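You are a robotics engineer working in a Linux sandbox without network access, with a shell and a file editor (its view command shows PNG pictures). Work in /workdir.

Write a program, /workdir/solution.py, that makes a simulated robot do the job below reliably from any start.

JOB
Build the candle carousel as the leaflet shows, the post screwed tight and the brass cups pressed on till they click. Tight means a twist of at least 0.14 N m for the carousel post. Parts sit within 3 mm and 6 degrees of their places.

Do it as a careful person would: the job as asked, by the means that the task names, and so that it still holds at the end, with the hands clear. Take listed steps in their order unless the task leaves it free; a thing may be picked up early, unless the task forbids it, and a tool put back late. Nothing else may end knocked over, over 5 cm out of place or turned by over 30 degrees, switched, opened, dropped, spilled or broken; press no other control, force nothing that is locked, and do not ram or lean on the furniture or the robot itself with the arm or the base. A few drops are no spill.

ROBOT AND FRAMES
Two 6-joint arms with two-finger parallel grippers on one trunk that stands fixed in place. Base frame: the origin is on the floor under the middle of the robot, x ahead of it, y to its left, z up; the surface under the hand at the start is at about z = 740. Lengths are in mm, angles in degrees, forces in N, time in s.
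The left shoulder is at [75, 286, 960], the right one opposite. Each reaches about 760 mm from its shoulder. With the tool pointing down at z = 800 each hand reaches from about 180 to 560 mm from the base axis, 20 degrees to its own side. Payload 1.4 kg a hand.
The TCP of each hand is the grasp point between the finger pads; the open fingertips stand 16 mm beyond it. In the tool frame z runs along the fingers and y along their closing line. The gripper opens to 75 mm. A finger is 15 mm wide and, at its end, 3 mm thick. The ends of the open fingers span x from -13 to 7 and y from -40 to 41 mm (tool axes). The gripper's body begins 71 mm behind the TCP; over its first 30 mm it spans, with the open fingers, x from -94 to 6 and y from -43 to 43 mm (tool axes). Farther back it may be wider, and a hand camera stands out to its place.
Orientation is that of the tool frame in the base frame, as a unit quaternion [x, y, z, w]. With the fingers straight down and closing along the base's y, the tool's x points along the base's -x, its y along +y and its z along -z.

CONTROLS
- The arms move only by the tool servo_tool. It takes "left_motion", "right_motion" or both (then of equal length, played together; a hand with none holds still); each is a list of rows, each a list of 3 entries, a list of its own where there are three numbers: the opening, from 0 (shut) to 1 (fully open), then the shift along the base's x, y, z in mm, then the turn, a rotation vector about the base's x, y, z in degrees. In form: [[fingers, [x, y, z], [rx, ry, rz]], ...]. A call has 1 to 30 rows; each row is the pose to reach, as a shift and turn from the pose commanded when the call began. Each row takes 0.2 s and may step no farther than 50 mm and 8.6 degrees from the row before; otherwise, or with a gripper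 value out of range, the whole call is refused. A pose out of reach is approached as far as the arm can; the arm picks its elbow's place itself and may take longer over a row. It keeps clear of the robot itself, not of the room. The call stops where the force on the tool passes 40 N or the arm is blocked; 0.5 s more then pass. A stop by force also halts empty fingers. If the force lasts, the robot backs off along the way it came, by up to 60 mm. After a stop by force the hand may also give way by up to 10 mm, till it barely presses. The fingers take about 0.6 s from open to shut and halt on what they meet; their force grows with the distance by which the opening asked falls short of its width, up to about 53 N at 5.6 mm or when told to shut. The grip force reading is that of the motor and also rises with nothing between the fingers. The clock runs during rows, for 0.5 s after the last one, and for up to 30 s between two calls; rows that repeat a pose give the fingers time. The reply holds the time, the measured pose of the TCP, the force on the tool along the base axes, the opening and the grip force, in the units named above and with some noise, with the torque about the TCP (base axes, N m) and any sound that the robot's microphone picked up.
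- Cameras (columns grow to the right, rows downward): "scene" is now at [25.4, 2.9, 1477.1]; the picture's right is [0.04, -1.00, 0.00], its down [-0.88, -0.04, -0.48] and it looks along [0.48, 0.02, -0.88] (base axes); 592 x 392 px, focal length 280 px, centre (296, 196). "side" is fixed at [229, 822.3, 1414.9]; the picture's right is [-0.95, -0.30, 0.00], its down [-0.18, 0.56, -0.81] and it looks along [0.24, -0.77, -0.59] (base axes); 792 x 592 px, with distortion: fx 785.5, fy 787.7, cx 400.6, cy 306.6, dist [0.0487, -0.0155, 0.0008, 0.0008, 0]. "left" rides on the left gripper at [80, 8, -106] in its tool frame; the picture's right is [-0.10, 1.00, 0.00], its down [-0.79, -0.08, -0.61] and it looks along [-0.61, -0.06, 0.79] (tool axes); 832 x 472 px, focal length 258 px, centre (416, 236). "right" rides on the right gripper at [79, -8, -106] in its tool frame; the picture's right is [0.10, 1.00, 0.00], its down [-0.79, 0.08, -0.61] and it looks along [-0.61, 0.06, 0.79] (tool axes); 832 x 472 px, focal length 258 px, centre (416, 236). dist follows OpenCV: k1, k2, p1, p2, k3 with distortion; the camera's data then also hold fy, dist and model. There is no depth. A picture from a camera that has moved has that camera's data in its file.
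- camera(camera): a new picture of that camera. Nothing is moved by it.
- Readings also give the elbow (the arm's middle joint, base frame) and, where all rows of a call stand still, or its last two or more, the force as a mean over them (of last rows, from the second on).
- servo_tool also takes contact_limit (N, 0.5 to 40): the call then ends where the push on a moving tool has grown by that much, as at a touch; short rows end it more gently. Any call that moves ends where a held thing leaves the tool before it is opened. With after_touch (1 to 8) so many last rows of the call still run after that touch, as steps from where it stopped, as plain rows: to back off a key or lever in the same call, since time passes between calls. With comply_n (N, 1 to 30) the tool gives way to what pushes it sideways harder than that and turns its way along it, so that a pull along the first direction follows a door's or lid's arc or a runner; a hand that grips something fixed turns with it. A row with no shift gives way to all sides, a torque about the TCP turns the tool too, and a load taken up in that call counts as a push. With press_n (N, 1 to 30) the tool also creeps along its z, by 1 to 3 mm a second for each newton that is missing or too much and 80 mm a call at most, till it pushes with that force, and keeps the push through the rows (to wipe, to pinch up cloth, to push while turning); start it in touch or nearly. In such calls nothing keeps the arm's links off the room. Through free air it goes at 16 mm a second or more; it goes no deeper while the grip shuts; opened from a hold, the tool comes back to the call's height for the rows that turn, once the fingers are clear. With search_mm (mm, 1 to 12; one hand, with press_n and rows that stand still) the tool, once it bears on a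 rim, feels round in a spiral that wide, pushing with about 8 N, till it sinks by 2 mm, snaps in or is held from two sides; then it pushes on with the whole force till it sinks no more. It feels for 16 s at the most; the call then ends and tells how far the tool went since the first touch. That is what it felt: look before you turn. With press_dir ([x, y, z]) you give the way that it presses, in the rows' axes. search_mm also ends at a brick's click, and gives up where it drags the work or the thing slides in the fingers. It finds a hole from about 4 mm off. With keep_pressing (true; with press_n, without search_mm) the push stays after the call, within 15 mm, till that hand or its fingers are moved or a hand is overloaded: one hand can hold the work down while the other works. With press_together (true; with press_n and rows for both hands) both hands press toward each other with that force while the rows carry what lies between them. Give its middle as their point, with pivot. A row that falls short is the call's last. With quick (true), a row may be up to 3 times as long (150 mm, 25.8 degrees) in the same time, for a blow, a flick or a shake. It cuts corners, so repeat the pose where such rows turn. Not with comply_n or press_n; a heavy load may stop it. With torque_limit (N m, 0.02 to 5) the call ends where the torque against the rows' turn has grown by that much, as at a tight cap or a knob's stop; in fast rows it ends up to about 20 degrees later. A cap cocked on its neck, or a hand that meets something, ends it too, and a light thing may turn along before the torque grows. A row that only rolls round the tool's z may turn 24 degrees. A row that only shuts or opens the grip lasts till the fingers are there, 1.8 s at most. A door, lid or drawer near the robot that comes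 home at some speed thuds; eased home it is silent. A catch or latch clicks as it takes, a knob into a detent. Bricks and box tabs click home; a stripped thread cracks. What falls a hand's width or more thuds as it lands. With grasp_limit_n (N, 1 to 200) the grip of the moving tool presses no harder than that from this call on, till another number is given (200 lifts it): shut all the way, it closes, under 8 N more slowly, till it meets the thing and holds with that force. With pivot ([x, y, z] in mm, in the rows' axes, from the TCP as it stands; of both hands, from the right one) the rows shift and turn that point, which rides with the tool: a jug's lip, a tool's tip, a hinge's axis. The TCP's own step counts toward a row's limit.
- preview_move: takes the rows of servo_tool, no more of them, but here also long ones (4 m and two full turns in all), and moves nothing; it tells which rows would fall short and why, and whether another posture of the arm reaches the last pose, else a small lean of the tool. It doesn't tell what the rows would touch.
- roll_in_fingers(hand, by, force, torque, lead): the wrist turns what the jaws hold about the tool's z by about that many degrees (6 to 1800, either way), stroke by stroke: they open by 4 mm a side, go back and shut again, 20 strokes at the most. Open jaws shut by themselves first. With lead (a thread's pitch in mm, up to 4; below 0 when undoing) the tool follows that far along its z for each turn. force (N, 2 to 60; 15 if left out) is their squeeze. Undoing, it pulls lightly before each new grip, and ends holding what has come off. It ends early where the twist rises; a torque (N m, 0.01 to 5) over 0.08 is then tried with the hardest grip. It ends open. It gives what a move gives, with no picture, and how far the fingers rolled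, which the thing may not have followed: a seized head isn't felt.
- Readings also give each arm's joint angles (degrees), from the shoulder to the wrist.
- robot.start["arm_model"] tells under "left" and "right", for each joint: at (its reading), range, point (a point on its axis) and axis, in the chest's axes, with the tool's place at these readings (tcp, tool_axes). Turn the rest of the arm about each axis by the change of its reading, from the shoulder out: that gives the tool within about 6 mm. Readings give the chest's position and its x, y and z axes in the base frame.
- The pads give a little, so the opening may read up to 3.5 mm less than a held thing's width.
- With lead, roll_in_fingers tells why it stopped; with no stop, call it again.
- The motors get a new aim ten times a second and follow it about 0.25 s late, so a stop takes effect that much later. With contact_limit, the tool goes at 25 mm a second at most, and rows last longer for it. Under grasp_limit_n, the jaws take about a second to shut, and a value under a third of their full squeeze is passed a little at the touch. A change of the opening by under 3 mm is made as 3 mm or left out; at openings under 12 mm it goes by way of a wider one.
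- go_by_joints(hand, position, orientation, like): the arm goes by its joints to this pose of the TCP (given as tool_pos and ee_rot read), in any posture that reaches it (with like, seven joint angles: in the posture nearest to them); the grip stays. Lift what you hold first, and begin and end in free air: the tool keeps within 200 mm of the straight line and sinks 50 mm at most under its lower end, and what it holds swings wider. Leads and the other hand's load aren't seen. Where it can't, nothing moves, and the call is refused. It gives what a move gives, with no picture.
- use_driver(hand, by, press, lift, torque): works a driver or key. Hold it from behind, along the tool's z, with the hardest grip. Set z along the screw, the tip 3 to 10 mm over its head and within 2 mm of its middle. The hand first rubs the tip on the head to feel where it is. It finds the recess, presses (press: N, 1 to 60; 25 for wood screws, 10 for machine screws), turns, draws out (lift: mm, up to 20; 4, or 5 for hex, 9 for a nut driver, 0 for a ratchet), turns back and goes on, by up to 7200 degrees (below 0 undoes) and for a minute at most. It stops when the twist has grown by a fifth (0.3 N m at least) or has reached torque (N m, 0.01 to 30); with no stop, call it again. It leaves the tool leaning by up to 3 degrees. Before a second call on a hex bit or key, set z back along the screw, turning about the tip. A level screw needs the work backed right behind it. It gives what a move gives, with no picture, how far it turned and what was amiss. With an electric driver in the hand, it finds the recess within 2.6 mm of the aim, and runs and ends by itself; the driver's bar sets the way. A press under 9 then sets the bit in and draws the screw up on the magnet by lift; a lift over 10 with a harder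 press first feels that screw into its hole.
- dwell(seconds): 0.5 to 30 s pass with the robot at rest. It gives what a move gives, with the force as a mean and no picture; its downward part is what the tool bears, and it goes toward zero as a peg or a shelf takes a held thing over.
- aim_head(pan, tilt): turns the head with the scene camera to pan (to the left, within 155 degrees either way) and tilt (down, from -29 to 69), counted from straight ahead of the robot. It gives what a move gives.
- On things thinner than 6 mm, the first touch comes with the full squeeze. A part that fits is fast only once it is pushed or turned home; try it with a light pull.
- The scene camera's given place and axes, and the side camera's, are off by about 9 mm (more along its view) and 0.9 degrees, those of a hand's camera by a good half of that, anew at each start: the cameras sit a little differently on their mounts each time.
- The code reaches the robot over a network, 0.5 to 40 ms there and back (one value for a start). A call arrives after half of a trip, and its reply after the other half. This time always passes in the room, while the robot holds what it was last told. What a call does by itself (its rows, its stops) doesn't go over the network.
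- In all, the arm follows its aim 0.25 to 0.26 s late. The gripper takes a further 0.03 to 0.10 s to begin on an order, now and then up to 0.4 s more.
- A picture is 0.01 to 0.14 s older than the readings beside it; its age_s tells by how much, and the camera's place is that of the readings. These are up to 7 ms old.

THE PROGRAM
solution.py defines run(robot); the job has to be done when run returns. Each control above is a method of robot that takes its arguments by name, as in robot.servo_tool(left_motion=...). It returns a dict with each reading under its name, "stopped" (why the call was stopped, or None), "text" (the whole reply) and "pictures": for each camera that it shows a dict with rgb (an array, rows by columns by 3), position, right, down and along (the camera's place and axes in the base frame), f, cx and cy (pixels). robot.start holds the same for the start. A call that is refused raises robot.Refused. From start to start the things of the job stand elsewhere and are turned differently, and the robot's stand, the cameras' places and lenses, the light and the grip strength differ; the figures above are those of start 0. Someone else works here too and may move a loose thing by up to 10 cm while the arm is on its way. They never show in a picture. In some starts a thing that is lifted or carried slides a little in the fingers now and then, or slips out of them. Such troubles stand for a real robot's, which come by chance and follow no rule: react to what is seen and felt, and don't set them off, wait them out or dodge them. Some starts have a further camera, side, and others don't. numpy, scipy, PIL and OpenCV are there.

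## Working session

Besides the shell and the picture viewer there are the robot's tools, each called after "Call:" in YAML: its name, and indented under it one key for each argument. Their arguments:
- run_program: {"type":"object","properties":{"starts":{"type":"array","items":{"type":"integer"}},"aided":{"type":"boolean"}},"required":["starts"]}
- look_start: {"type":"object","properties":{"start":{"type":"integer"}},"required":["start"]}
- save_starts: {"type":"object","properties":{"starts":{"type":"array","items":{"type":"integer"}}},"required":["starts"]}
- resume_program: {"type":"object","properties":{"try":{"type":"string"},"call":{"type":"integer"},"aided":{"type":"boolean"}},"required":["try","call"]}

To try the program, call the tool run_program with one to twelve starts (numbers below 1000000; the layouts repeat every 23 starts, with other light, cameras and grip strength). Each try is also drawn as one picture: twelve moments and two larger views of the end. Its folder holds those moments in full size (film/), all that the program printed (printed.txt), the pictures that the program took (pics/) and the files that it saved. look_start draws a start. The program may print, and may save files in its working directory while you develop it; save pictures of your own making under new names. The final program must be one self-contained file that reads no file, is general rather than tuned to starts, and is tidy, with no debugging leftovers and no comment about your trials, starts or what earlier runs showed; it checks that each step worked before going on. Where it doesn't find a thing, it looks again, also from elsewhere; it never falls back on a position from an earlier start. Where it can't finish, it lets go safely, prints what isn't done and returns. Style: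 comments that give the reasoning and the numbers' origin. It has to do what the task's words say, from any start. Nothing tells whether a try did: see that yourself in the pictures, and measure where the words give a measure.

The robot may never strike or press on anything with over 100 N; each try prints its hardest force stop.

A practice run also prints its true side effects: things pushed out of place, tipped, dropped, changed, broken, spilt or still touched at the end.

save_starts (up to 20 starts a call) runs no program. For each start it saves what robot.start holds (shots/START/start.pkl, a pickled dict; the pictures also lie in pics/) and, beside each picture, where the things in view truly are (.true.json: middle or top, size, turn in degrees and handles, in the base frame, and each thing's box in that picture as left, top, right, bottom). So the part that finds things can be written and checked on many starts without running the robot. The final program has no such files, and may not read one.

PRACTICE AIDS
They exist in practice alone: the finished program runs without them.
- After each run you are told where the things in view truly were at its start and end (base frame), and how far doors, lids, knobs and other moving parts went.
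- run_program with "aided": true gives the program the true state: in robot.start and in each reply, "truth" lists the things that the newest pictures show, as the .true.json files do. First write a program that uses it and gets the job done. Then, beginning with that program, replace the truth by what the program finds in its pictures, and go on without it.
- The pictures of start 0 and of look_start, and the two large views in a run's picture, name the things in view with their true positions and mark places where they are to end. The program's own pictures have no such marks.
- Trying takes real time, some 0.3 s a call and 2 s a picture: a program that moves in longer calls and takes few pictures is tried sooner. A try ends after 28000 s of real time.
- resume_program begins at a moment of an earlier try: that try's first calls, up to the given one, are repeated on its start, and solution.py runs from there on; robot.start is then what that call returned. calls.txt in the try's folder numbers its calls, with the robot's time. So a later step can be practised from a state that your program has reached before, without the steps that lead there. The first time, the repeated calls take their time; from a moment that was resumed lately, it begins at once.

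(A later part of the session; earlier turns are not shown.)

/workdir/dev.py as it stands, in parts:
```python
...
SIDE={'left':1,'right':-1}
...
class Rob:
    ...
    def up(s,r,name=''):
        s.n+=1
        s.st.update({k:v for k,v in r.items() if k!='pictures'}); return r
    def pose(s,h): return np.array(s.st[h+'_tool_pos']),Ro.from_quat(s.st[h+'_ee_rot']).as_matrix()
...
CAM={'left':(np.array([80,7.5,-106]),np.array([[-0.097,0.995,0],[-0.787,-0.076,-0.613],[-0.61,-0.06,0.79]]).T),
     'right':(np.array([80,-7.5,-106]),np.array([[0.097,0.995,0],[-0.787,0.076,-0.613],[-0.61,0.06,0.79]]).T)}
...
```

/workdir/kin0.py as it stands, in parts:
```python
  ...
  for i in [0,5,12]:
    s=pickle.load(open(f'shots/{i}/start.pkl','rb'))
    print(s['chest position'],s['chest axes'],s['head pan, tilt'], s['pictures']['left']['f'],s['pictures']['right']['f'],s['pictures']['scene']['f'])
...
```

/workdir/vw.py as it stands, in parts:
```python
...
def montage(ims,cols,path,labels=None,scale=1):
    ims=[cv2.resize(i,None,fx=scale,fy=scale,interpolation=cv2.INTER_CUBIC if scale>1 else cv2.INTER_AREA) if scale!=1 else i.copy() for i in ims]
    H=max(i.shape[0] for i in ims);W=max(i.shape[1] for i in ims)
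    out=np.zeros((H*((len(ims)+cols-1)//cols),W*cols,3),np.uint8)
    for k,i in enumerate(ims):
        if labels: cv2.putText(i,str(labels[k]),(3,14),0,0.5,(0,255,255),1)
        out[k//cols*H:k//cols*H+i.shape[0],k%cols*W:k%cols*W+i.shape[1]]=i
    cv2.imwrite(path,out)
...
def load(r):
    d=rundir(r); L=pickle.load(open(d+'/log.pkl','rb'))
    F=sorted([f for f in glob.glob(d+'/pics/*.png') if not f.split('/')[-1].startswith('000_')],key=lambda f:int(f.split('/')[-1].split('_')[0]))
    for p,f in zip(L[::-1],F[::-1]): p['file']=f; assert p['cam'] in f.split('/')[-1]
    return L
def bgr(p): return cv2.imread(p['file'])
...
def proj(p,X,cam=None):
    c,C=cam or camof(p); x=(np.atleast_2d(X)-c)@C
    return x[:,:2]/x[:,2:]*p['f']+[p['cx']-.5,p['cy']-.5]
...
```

View /workdir/v/a.png

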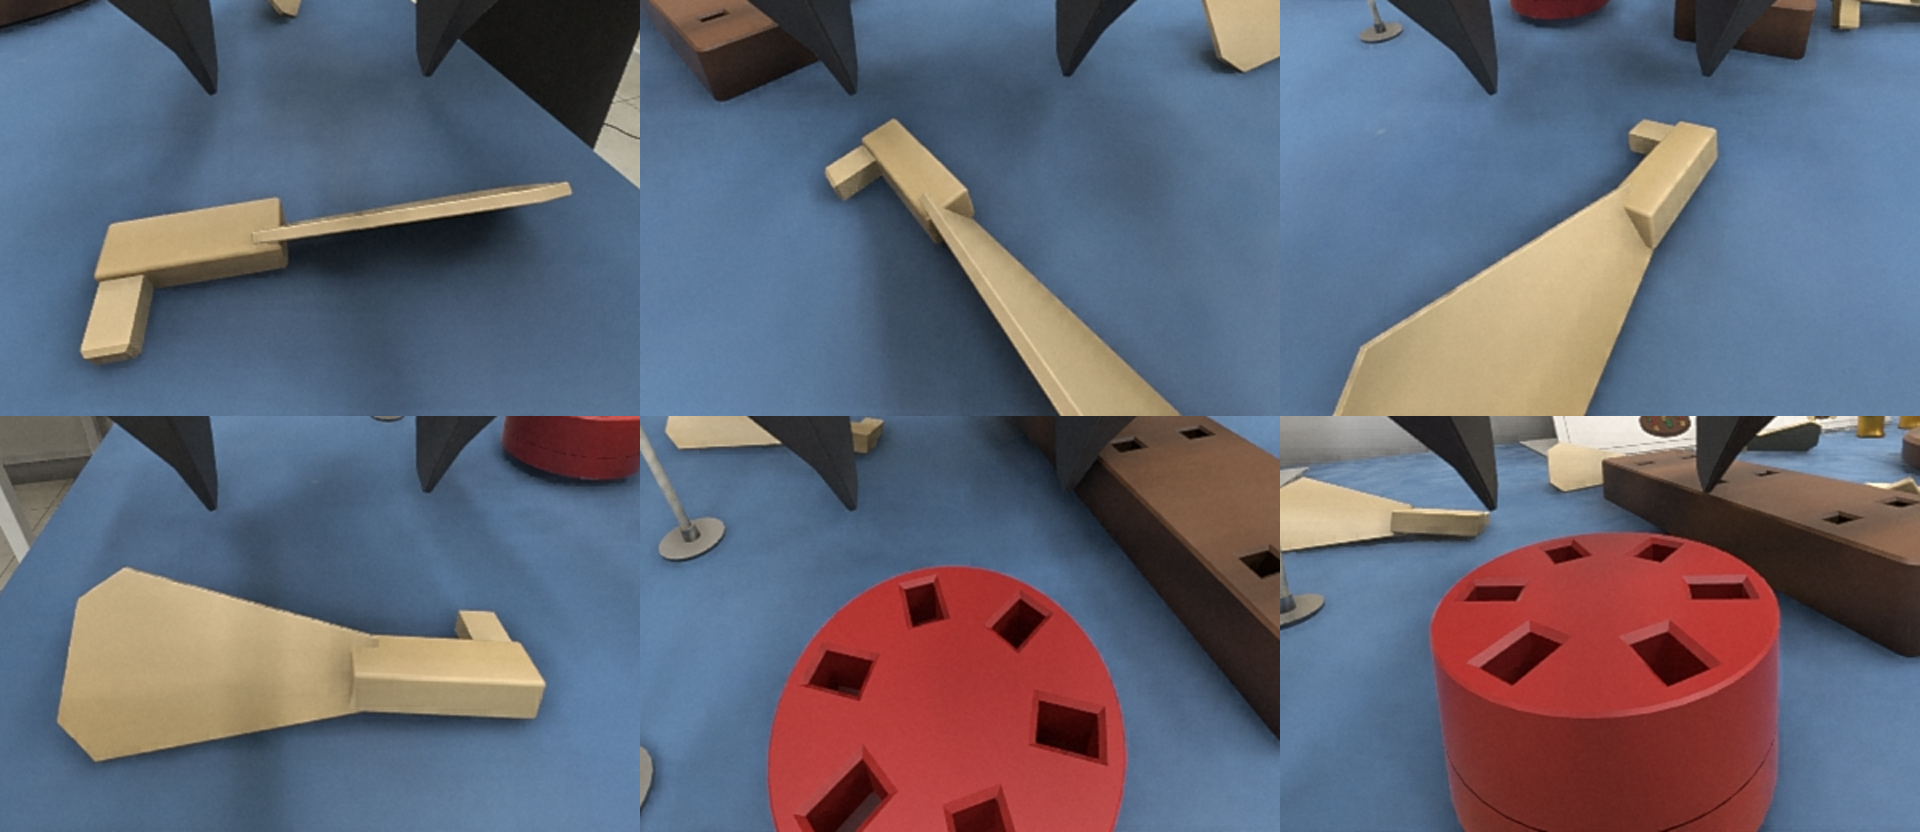

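View /workdir/v/b.png

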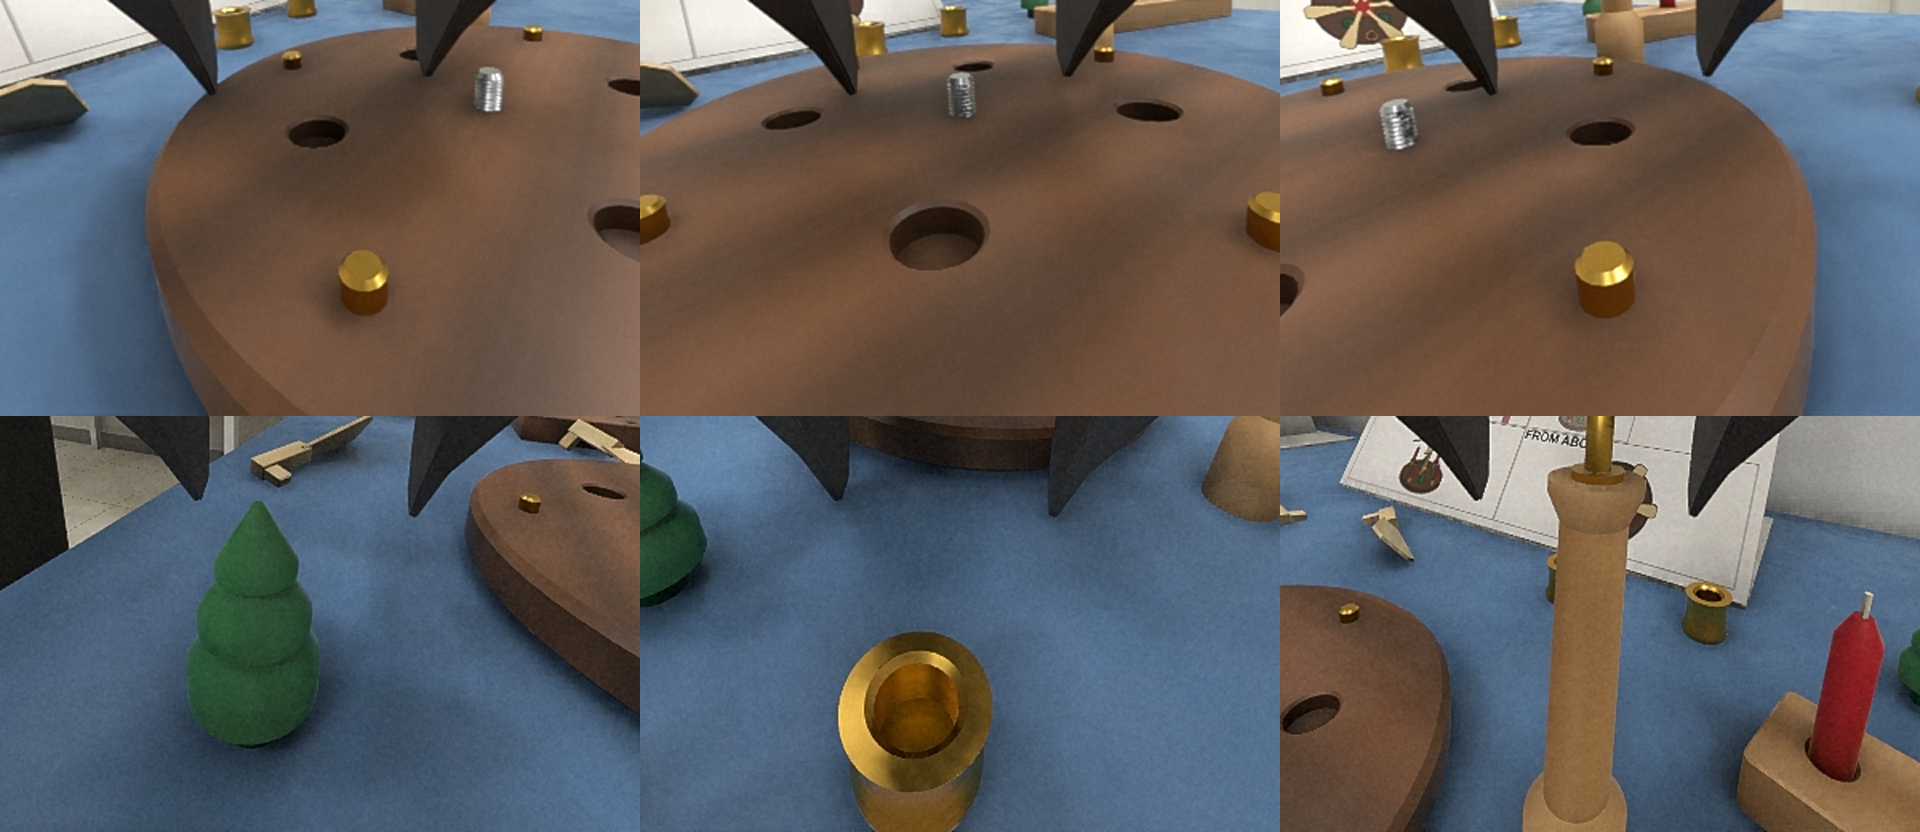

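```bash
cd /workdir; python3 -c "
from vw import *
L=load(5)
ims=[]
for t in ('hub','cup','tree','post','candle'):
    p=[p for p in L if p['tag']==t+'held'][0]; ims.append(cv2.resize(bgr(p)[90:350,340:490][::-1,::-1],None,fx=2.4,fy=2.4,interpolation=cv2.INTER_CUBIC))
for t in ('hub','cup','tree','post','candle'):
    p=[p for p in L if p['tag']==t+'under'][0]; u=proj(p,[400,20 if t=='hub' else -20,960])[0].astype(int); im=cv2.copyMakeBorder(bgr(p),200,200,200,200,0)
    ims.append(cv2.resize(im[u[1]+70:u[1]+330,u[0]+125:u[0]+275][::-1,::-1],None,fx=2.4,fy=2.4,interpolation=cv2.INTER_CUBIC))
montage(ims,5,'v/a.png')
"
```

```text
(no output)
```

View /workdir/v/a.png

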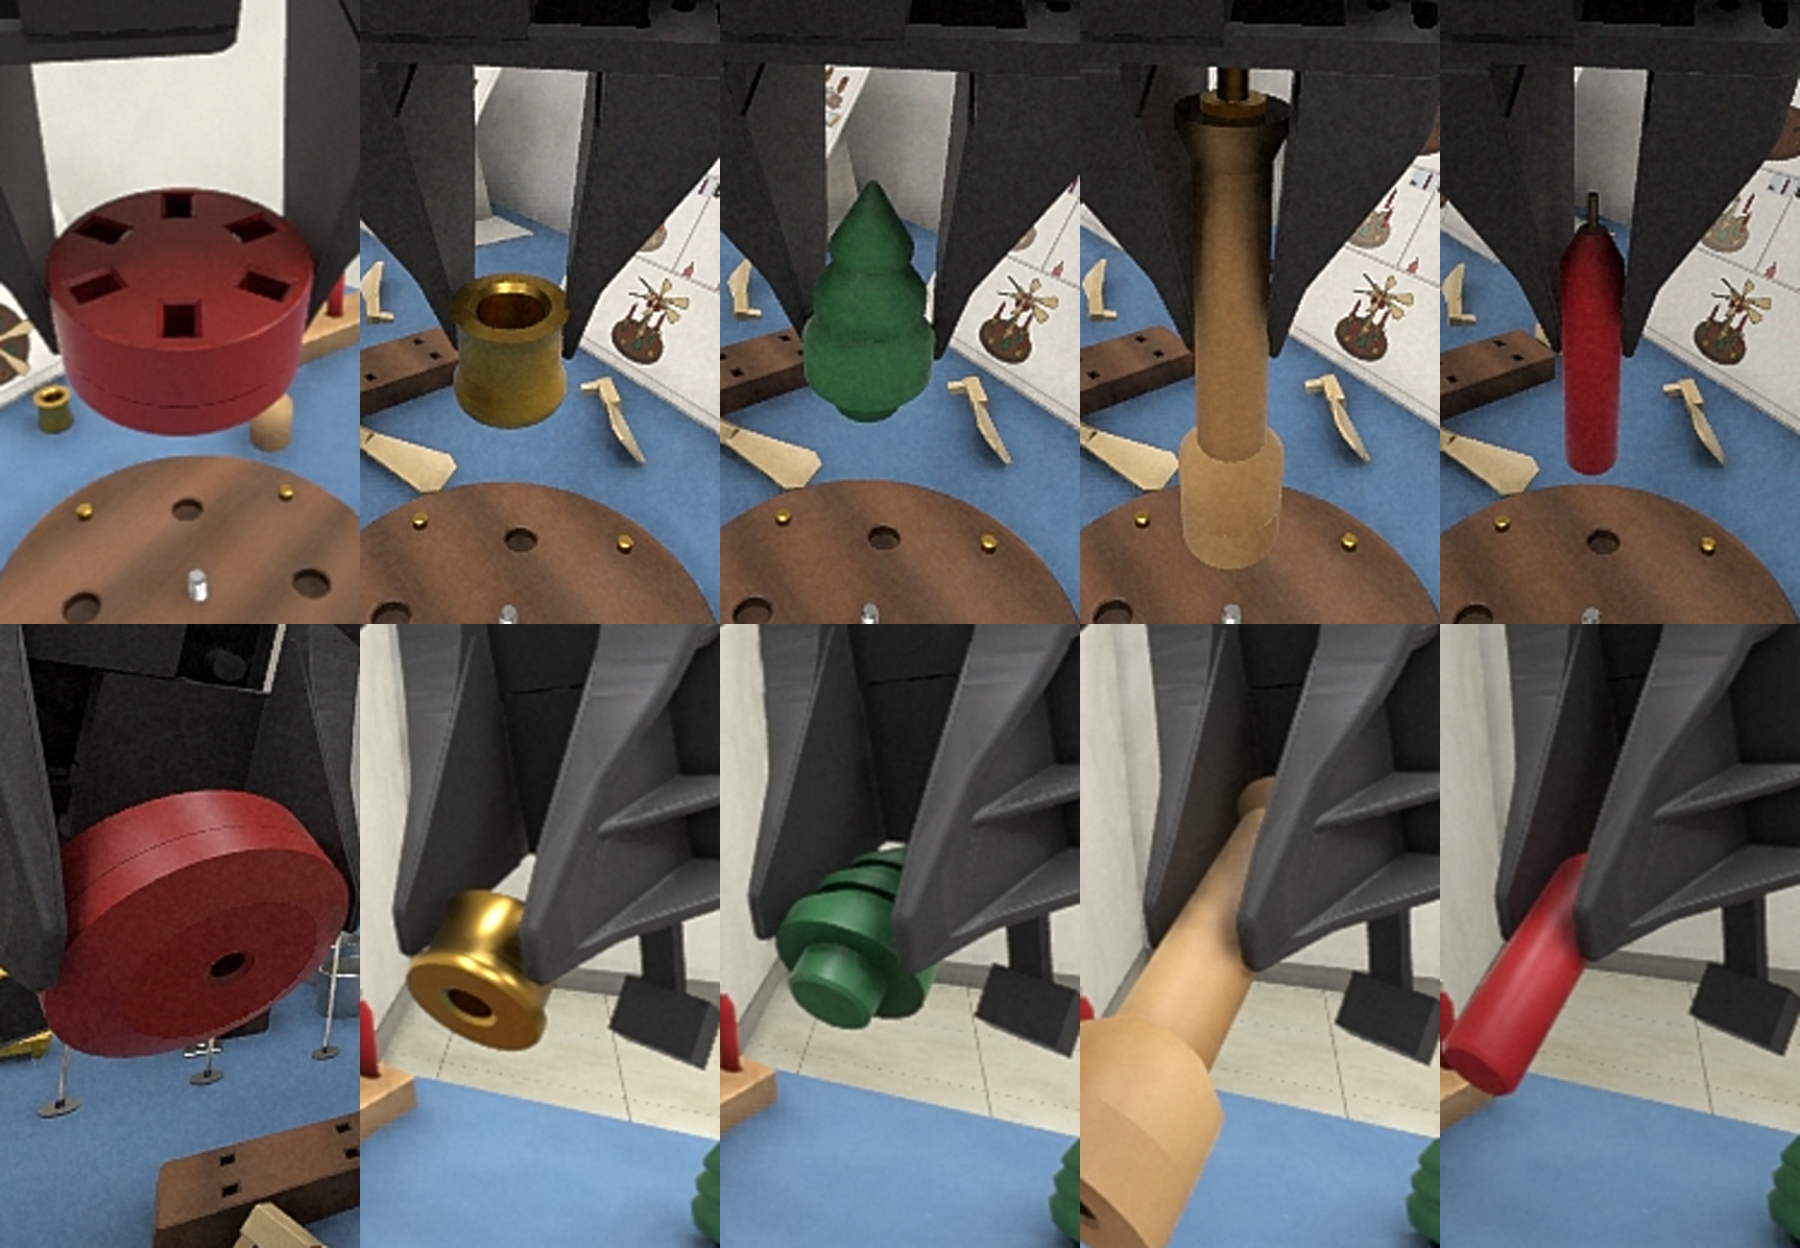

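```bash
cd /workdir; cat > col.py <<'E'
from vw import *
np.set_printoptions(precision=2,suppress=True,linewidth=200)
ims=[];pts=[]
for i in range(23):
    s=pickle.load(open(f'shots/{i}/start.pkl','rb'))
    for h in ('left','right'):
        im=s['pictures'][h]['rgb']; f=cv2.GaussianBlur(im.astype(np.float32),(0,0),1)+4
        a=np.log(f[...,0]/f[...,2]); t=a<-.35
        T=np.median(f[t],0)
        if (i%2==0)==(h=='left'): ims.append(im[:330,:,::-1])
        noise=np.median(np.abs(im[...,1].astype(float)-f[...,1]+4)[t])
        if i<12: print(i,h[0],T,np.log(T[[0,1]]/T[2]),'finger',np.median(f[270:300,305:320].reshape(-1,3),0),'noise %.1f'%noise)
        l=np.log(f/T)[:260]; g=np.abs(cv2.Laplacian(cv2.GaussianBlur(l,(0,0),1),-1)).sum(2)<.04
        pts.append((l[g],im[:260][g]))
montage(ims[:20],4,'v/a.png',None,.55)
l=np.vstack([p[0] for p in pts]);c=np.vstack([p[1] for p in pts]); k=np.random.permutation(len(l)); l=l[k];c=c[k]
A=l[:,0]-l[:,2]; B=l[:,1]-l[:,0]; out=np.zeros((700,1500,3),np.uint8)+30
out[np.clip(((1.0-B)*230).astype(int),0,699),np.clip(((A+.6)*180).astype(int),0,749)]=c[:,::-1]
w=(A>.9)&(B>-1.0)&(B<-.3); out[np.clip(((1.4-l[w,1])*200).astype(int),0,699),750+np.clip(((A[w]+.6)*180).astype(int),0,749)]=c[w,::-1]
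for a in np.arange(-.5,3.6,.5):
    for o in (0,750): cv2.putText(out,'|%.1f'%a,(o+int((a+.6)*180),695),0,.4,(255,255,255))
for b in np.arange(-2,1.1,.25): cv2.putText(out,'-%.2f'%b if 0 else '%.2f'%b,(0,int((1-b)*230)+4),0,.4,(255,255,255))
for b in np.arange(-2,1.3,.25): cv2.putText(out,'%.2f'%b,(750,int((1.4-b)*200)+4),0,.4,(255,255,255))
cv2.imwrite('v/b.png',out)
E
python3 col.py
```

```text
0 l [ 95.63 123.36 154.44] [-0.48 -0.22] finger [55.47 55.09 54.31] noise 0.7
0 r [ 85.27 109.53 136.91] [-0.47 -0.22] finger [50.11 49.13 47.83] noise 1.3
1 l [108.32 137.16 170.39] [-0.45 -0.22] finger [50.61 49.68 50.87] noise 0.9
1 r [108.81 140.46 168.45] [-0.44 -0.18] finger [65.44 65.02 62.1 ] noise 0.8
2 l [ 98.92 130.72 161.74] [-0.49 -0.21] finger [49.63 51.19 51.41] noise 1.3
2 r [ 90.97 117.36 145.25] [-0.47 -0.21] finger [46.99 46.64 46.78] noise 0.4
3 l [ 98.3  121.32 144.42] [-0.38 -0.17] finger [45.66 44.06 42.81] noise 1.2
3 r [ 92.3  116.68 143.77] [-0.44 -0.21] finger [51.51 49.58 47.78] noise 0.7
4 l [ 98.48 123.86 149.54] [-0.42 -0.19] finger [46.05 44.9  43.1 ] noise 0.5
4 r [ 90.51 115.09 140.7 ] [-0.44 -0.2 ] finger [39.11 38.47 37.8 ] noise 1.1
5 l [103.15 131.21 156.89] [-0.42 -0.18] finger [49.99 48.55 46.37] noise 0.6
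5 r [ 89.37 115.9  143.38] [-0.47 -0.21] finger [50.27 49.14 47.16] noise 0.9
6 l [ 91.9  117.29 144.01] [-0.45 -0.21] finger [43.72 43.87 43.75] noise 0.8
6 r [ 89.7  109.98 132.78] [-0.39 -0.19] finger [45.98 42.78 40.71] noise 0.5
7 l [ 96.01 120.58 151.51] [-0.46 -0.23] finger [57.41 54.84 54.3 ] noise 0.7
7 r [ 81.65 105.53 133.85] [-0.49 -0.24] finger [41.51 40.79 41.56] noise 0.5
8 l [107.8  132.72 160.51] [-0.4  -0.19] finger [53.45 49.81 48.41] noise 0.9
8 r [ 94.81 128.59 166.18] [-0.56 -0.26] finger [56.35 57.9  58.95] noise 0.7
9 l [105.57 130.7  156.11] [-0.39 -0.18] finger [57.23 54.38 51.96] noise 1.1
9 r [101.25 129.56 159.3 ] [-0.45 -0.21] finger [56.25 55.14 52.6 ] noise 0.7
10 l [ 86.07 113.79 140.98] [-0.49 -0.21] finger [38.41 40.39 40.62] noise 1.0
10 r [102.66 128.62 155.75] [-0.42 -0.19] finger [48.2  46.13 45.13] noise 0.8
11 l [ 83.56 108.11 134.05] [-0.47 -0.22] finger [33.45 33.45 34.47] noise 0.5
11 r [ 87.46 114.73 143.04] [-0.49 -0.22] finger [40.83 41.36 42.68] noise 0.6
```

View /workdir/v/a.png

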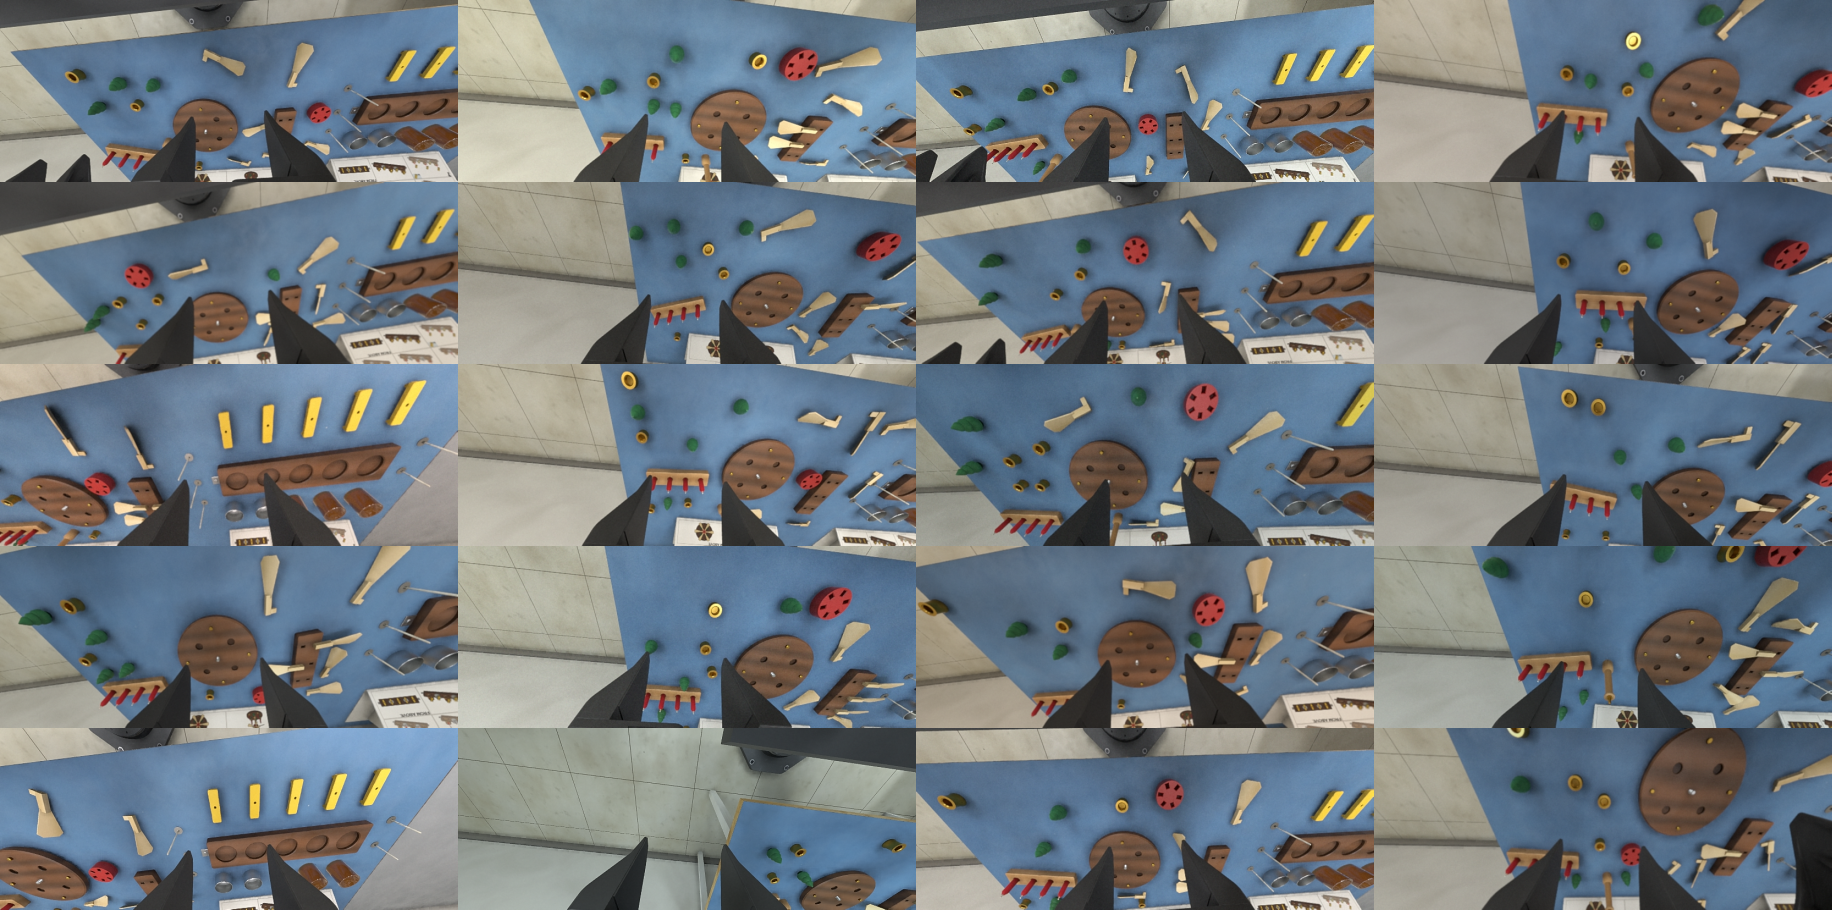

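View /workdir/v/b.png

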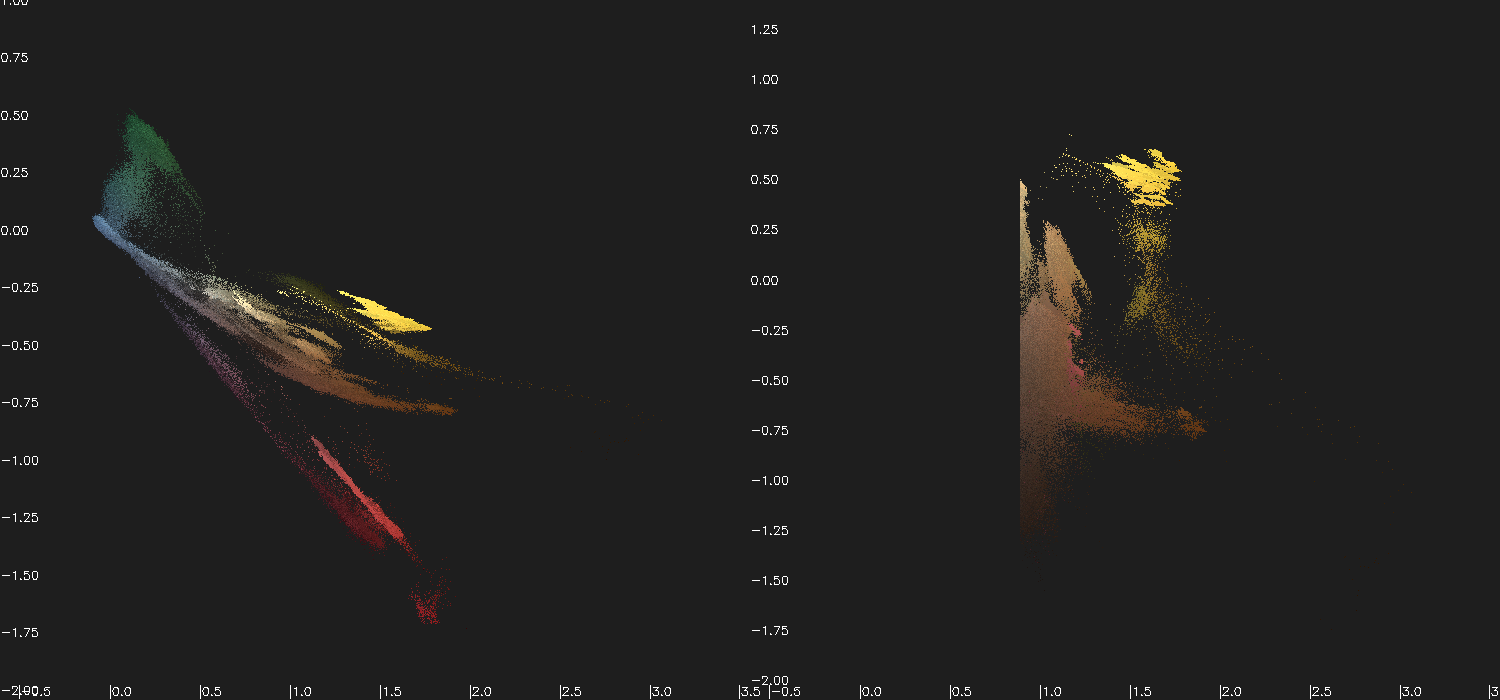

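```bash
cd /workdir; cat > fing.py <<'E'
from vw import *
from dev import *
from scipy.optimize import least_squares
def tips(rgb):
    f=cv2.resize(rgb[170:260,310:530].astype(np.float32),None,fx=4,fy=4,interpolation=cv2.INTER_CUBIC)
    m=(f.max(2)<85)&(f.max(2)-f.min(2)<22); m=cv2.morphologyEx(m.astype(np.uint8),cv2.MORPH_OPEN,np.ones((3,3)))
    n,l=cv2.connectedComponents(m); o=[]
    for x0,x1 in ((0,440),(440,880)):
        k=np.bincount(l[-1,x0:x1][l[-1,x0:x1]>0]).argmax(); y,x=np.nonzero(l==k); t=y.min(); o.append([x[y<t+6].mean()/4-.375+310,(t-.5)/4-.375+170])
    return np.array(o)
P=dict(f=257.8,cx=416,cy=236); acc={}
for h in SIDE:
    c,C=CAM[h]; U,_,V=np.linalg.svd(C); C=U@V; D=[];ims=[]
    for i in range(23):
        s=pickle.load(open(f'shots/{i}/start.pkl','rb')); im=s['pictures'][h]['rgb']; t=tips(im)
        S=least_squares(lambda d:(proj(P,np.array([[0,-38.8,16],[0,38.8,16]])+d,(c,C))-t).ravel(),np.zeros(3))
        if np.abs(S.fun).max()<1.2 and np.abs(S.x).max()<14: D.append(S.x); ims.append(im)
    D=np.array(D); print(h,len(D),np.median(D,0),D.mean(0),D.std(0))
    out=[]
    for y in (-37.5,37.5):
        X,Z=np.meshgrid(np.arange(-100,30,.2),np.arange(-85,25,.2)); G=np.stack([X,0*X+y,Z],-1).reshape(-1,3)
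        r=[]
        for d,im in zip(D,ims):
            uv=proj(P,G+d-D.mean(0),(c,C)).reshape(*X.shape,2).astype(np.float32); r.append(cv2.remap(im,uv[...,0],uv[...,1],cv2.INTER_CUBIC))
        r=np.clip((np.mean(r,0)[...,::-1]/255)**.7*330,0,255).astype(np.uint8).copy()
        for x in range(-100,30,10): cv2.line(r,((x+100)*5,0),((x+100)*5,549),(0,255,255) if x==0 else (0,120,120),1); cv2.putText(r,str(x),((x+100)*5,545),0,.35,(0,0,255))
        for z in range(-80,25,10): cv2.line(r,(0,(z+85)*5),(649,(z+85)*5),(0,255,255) if z==0 else (0,120,120),1); cv2.putText(r,str(z),(0,(z+85)*5),0,.35,(0,0,255))
        out.append(r)
    acc[h]=out
montage(acc['left']+acc['right'],2,'v/a.png')
E
python3 fing.py
```

```text
left 13 [ 6.16 -1.82 -1.09] [ 6.16 -2.22 -2.28] [3.67 3.82 3.97]
right 15 [ 6.06 -0.76 -2.81] [ 6.44 -0.53 -2.4 ] [3.13 2.54 4.86]
```

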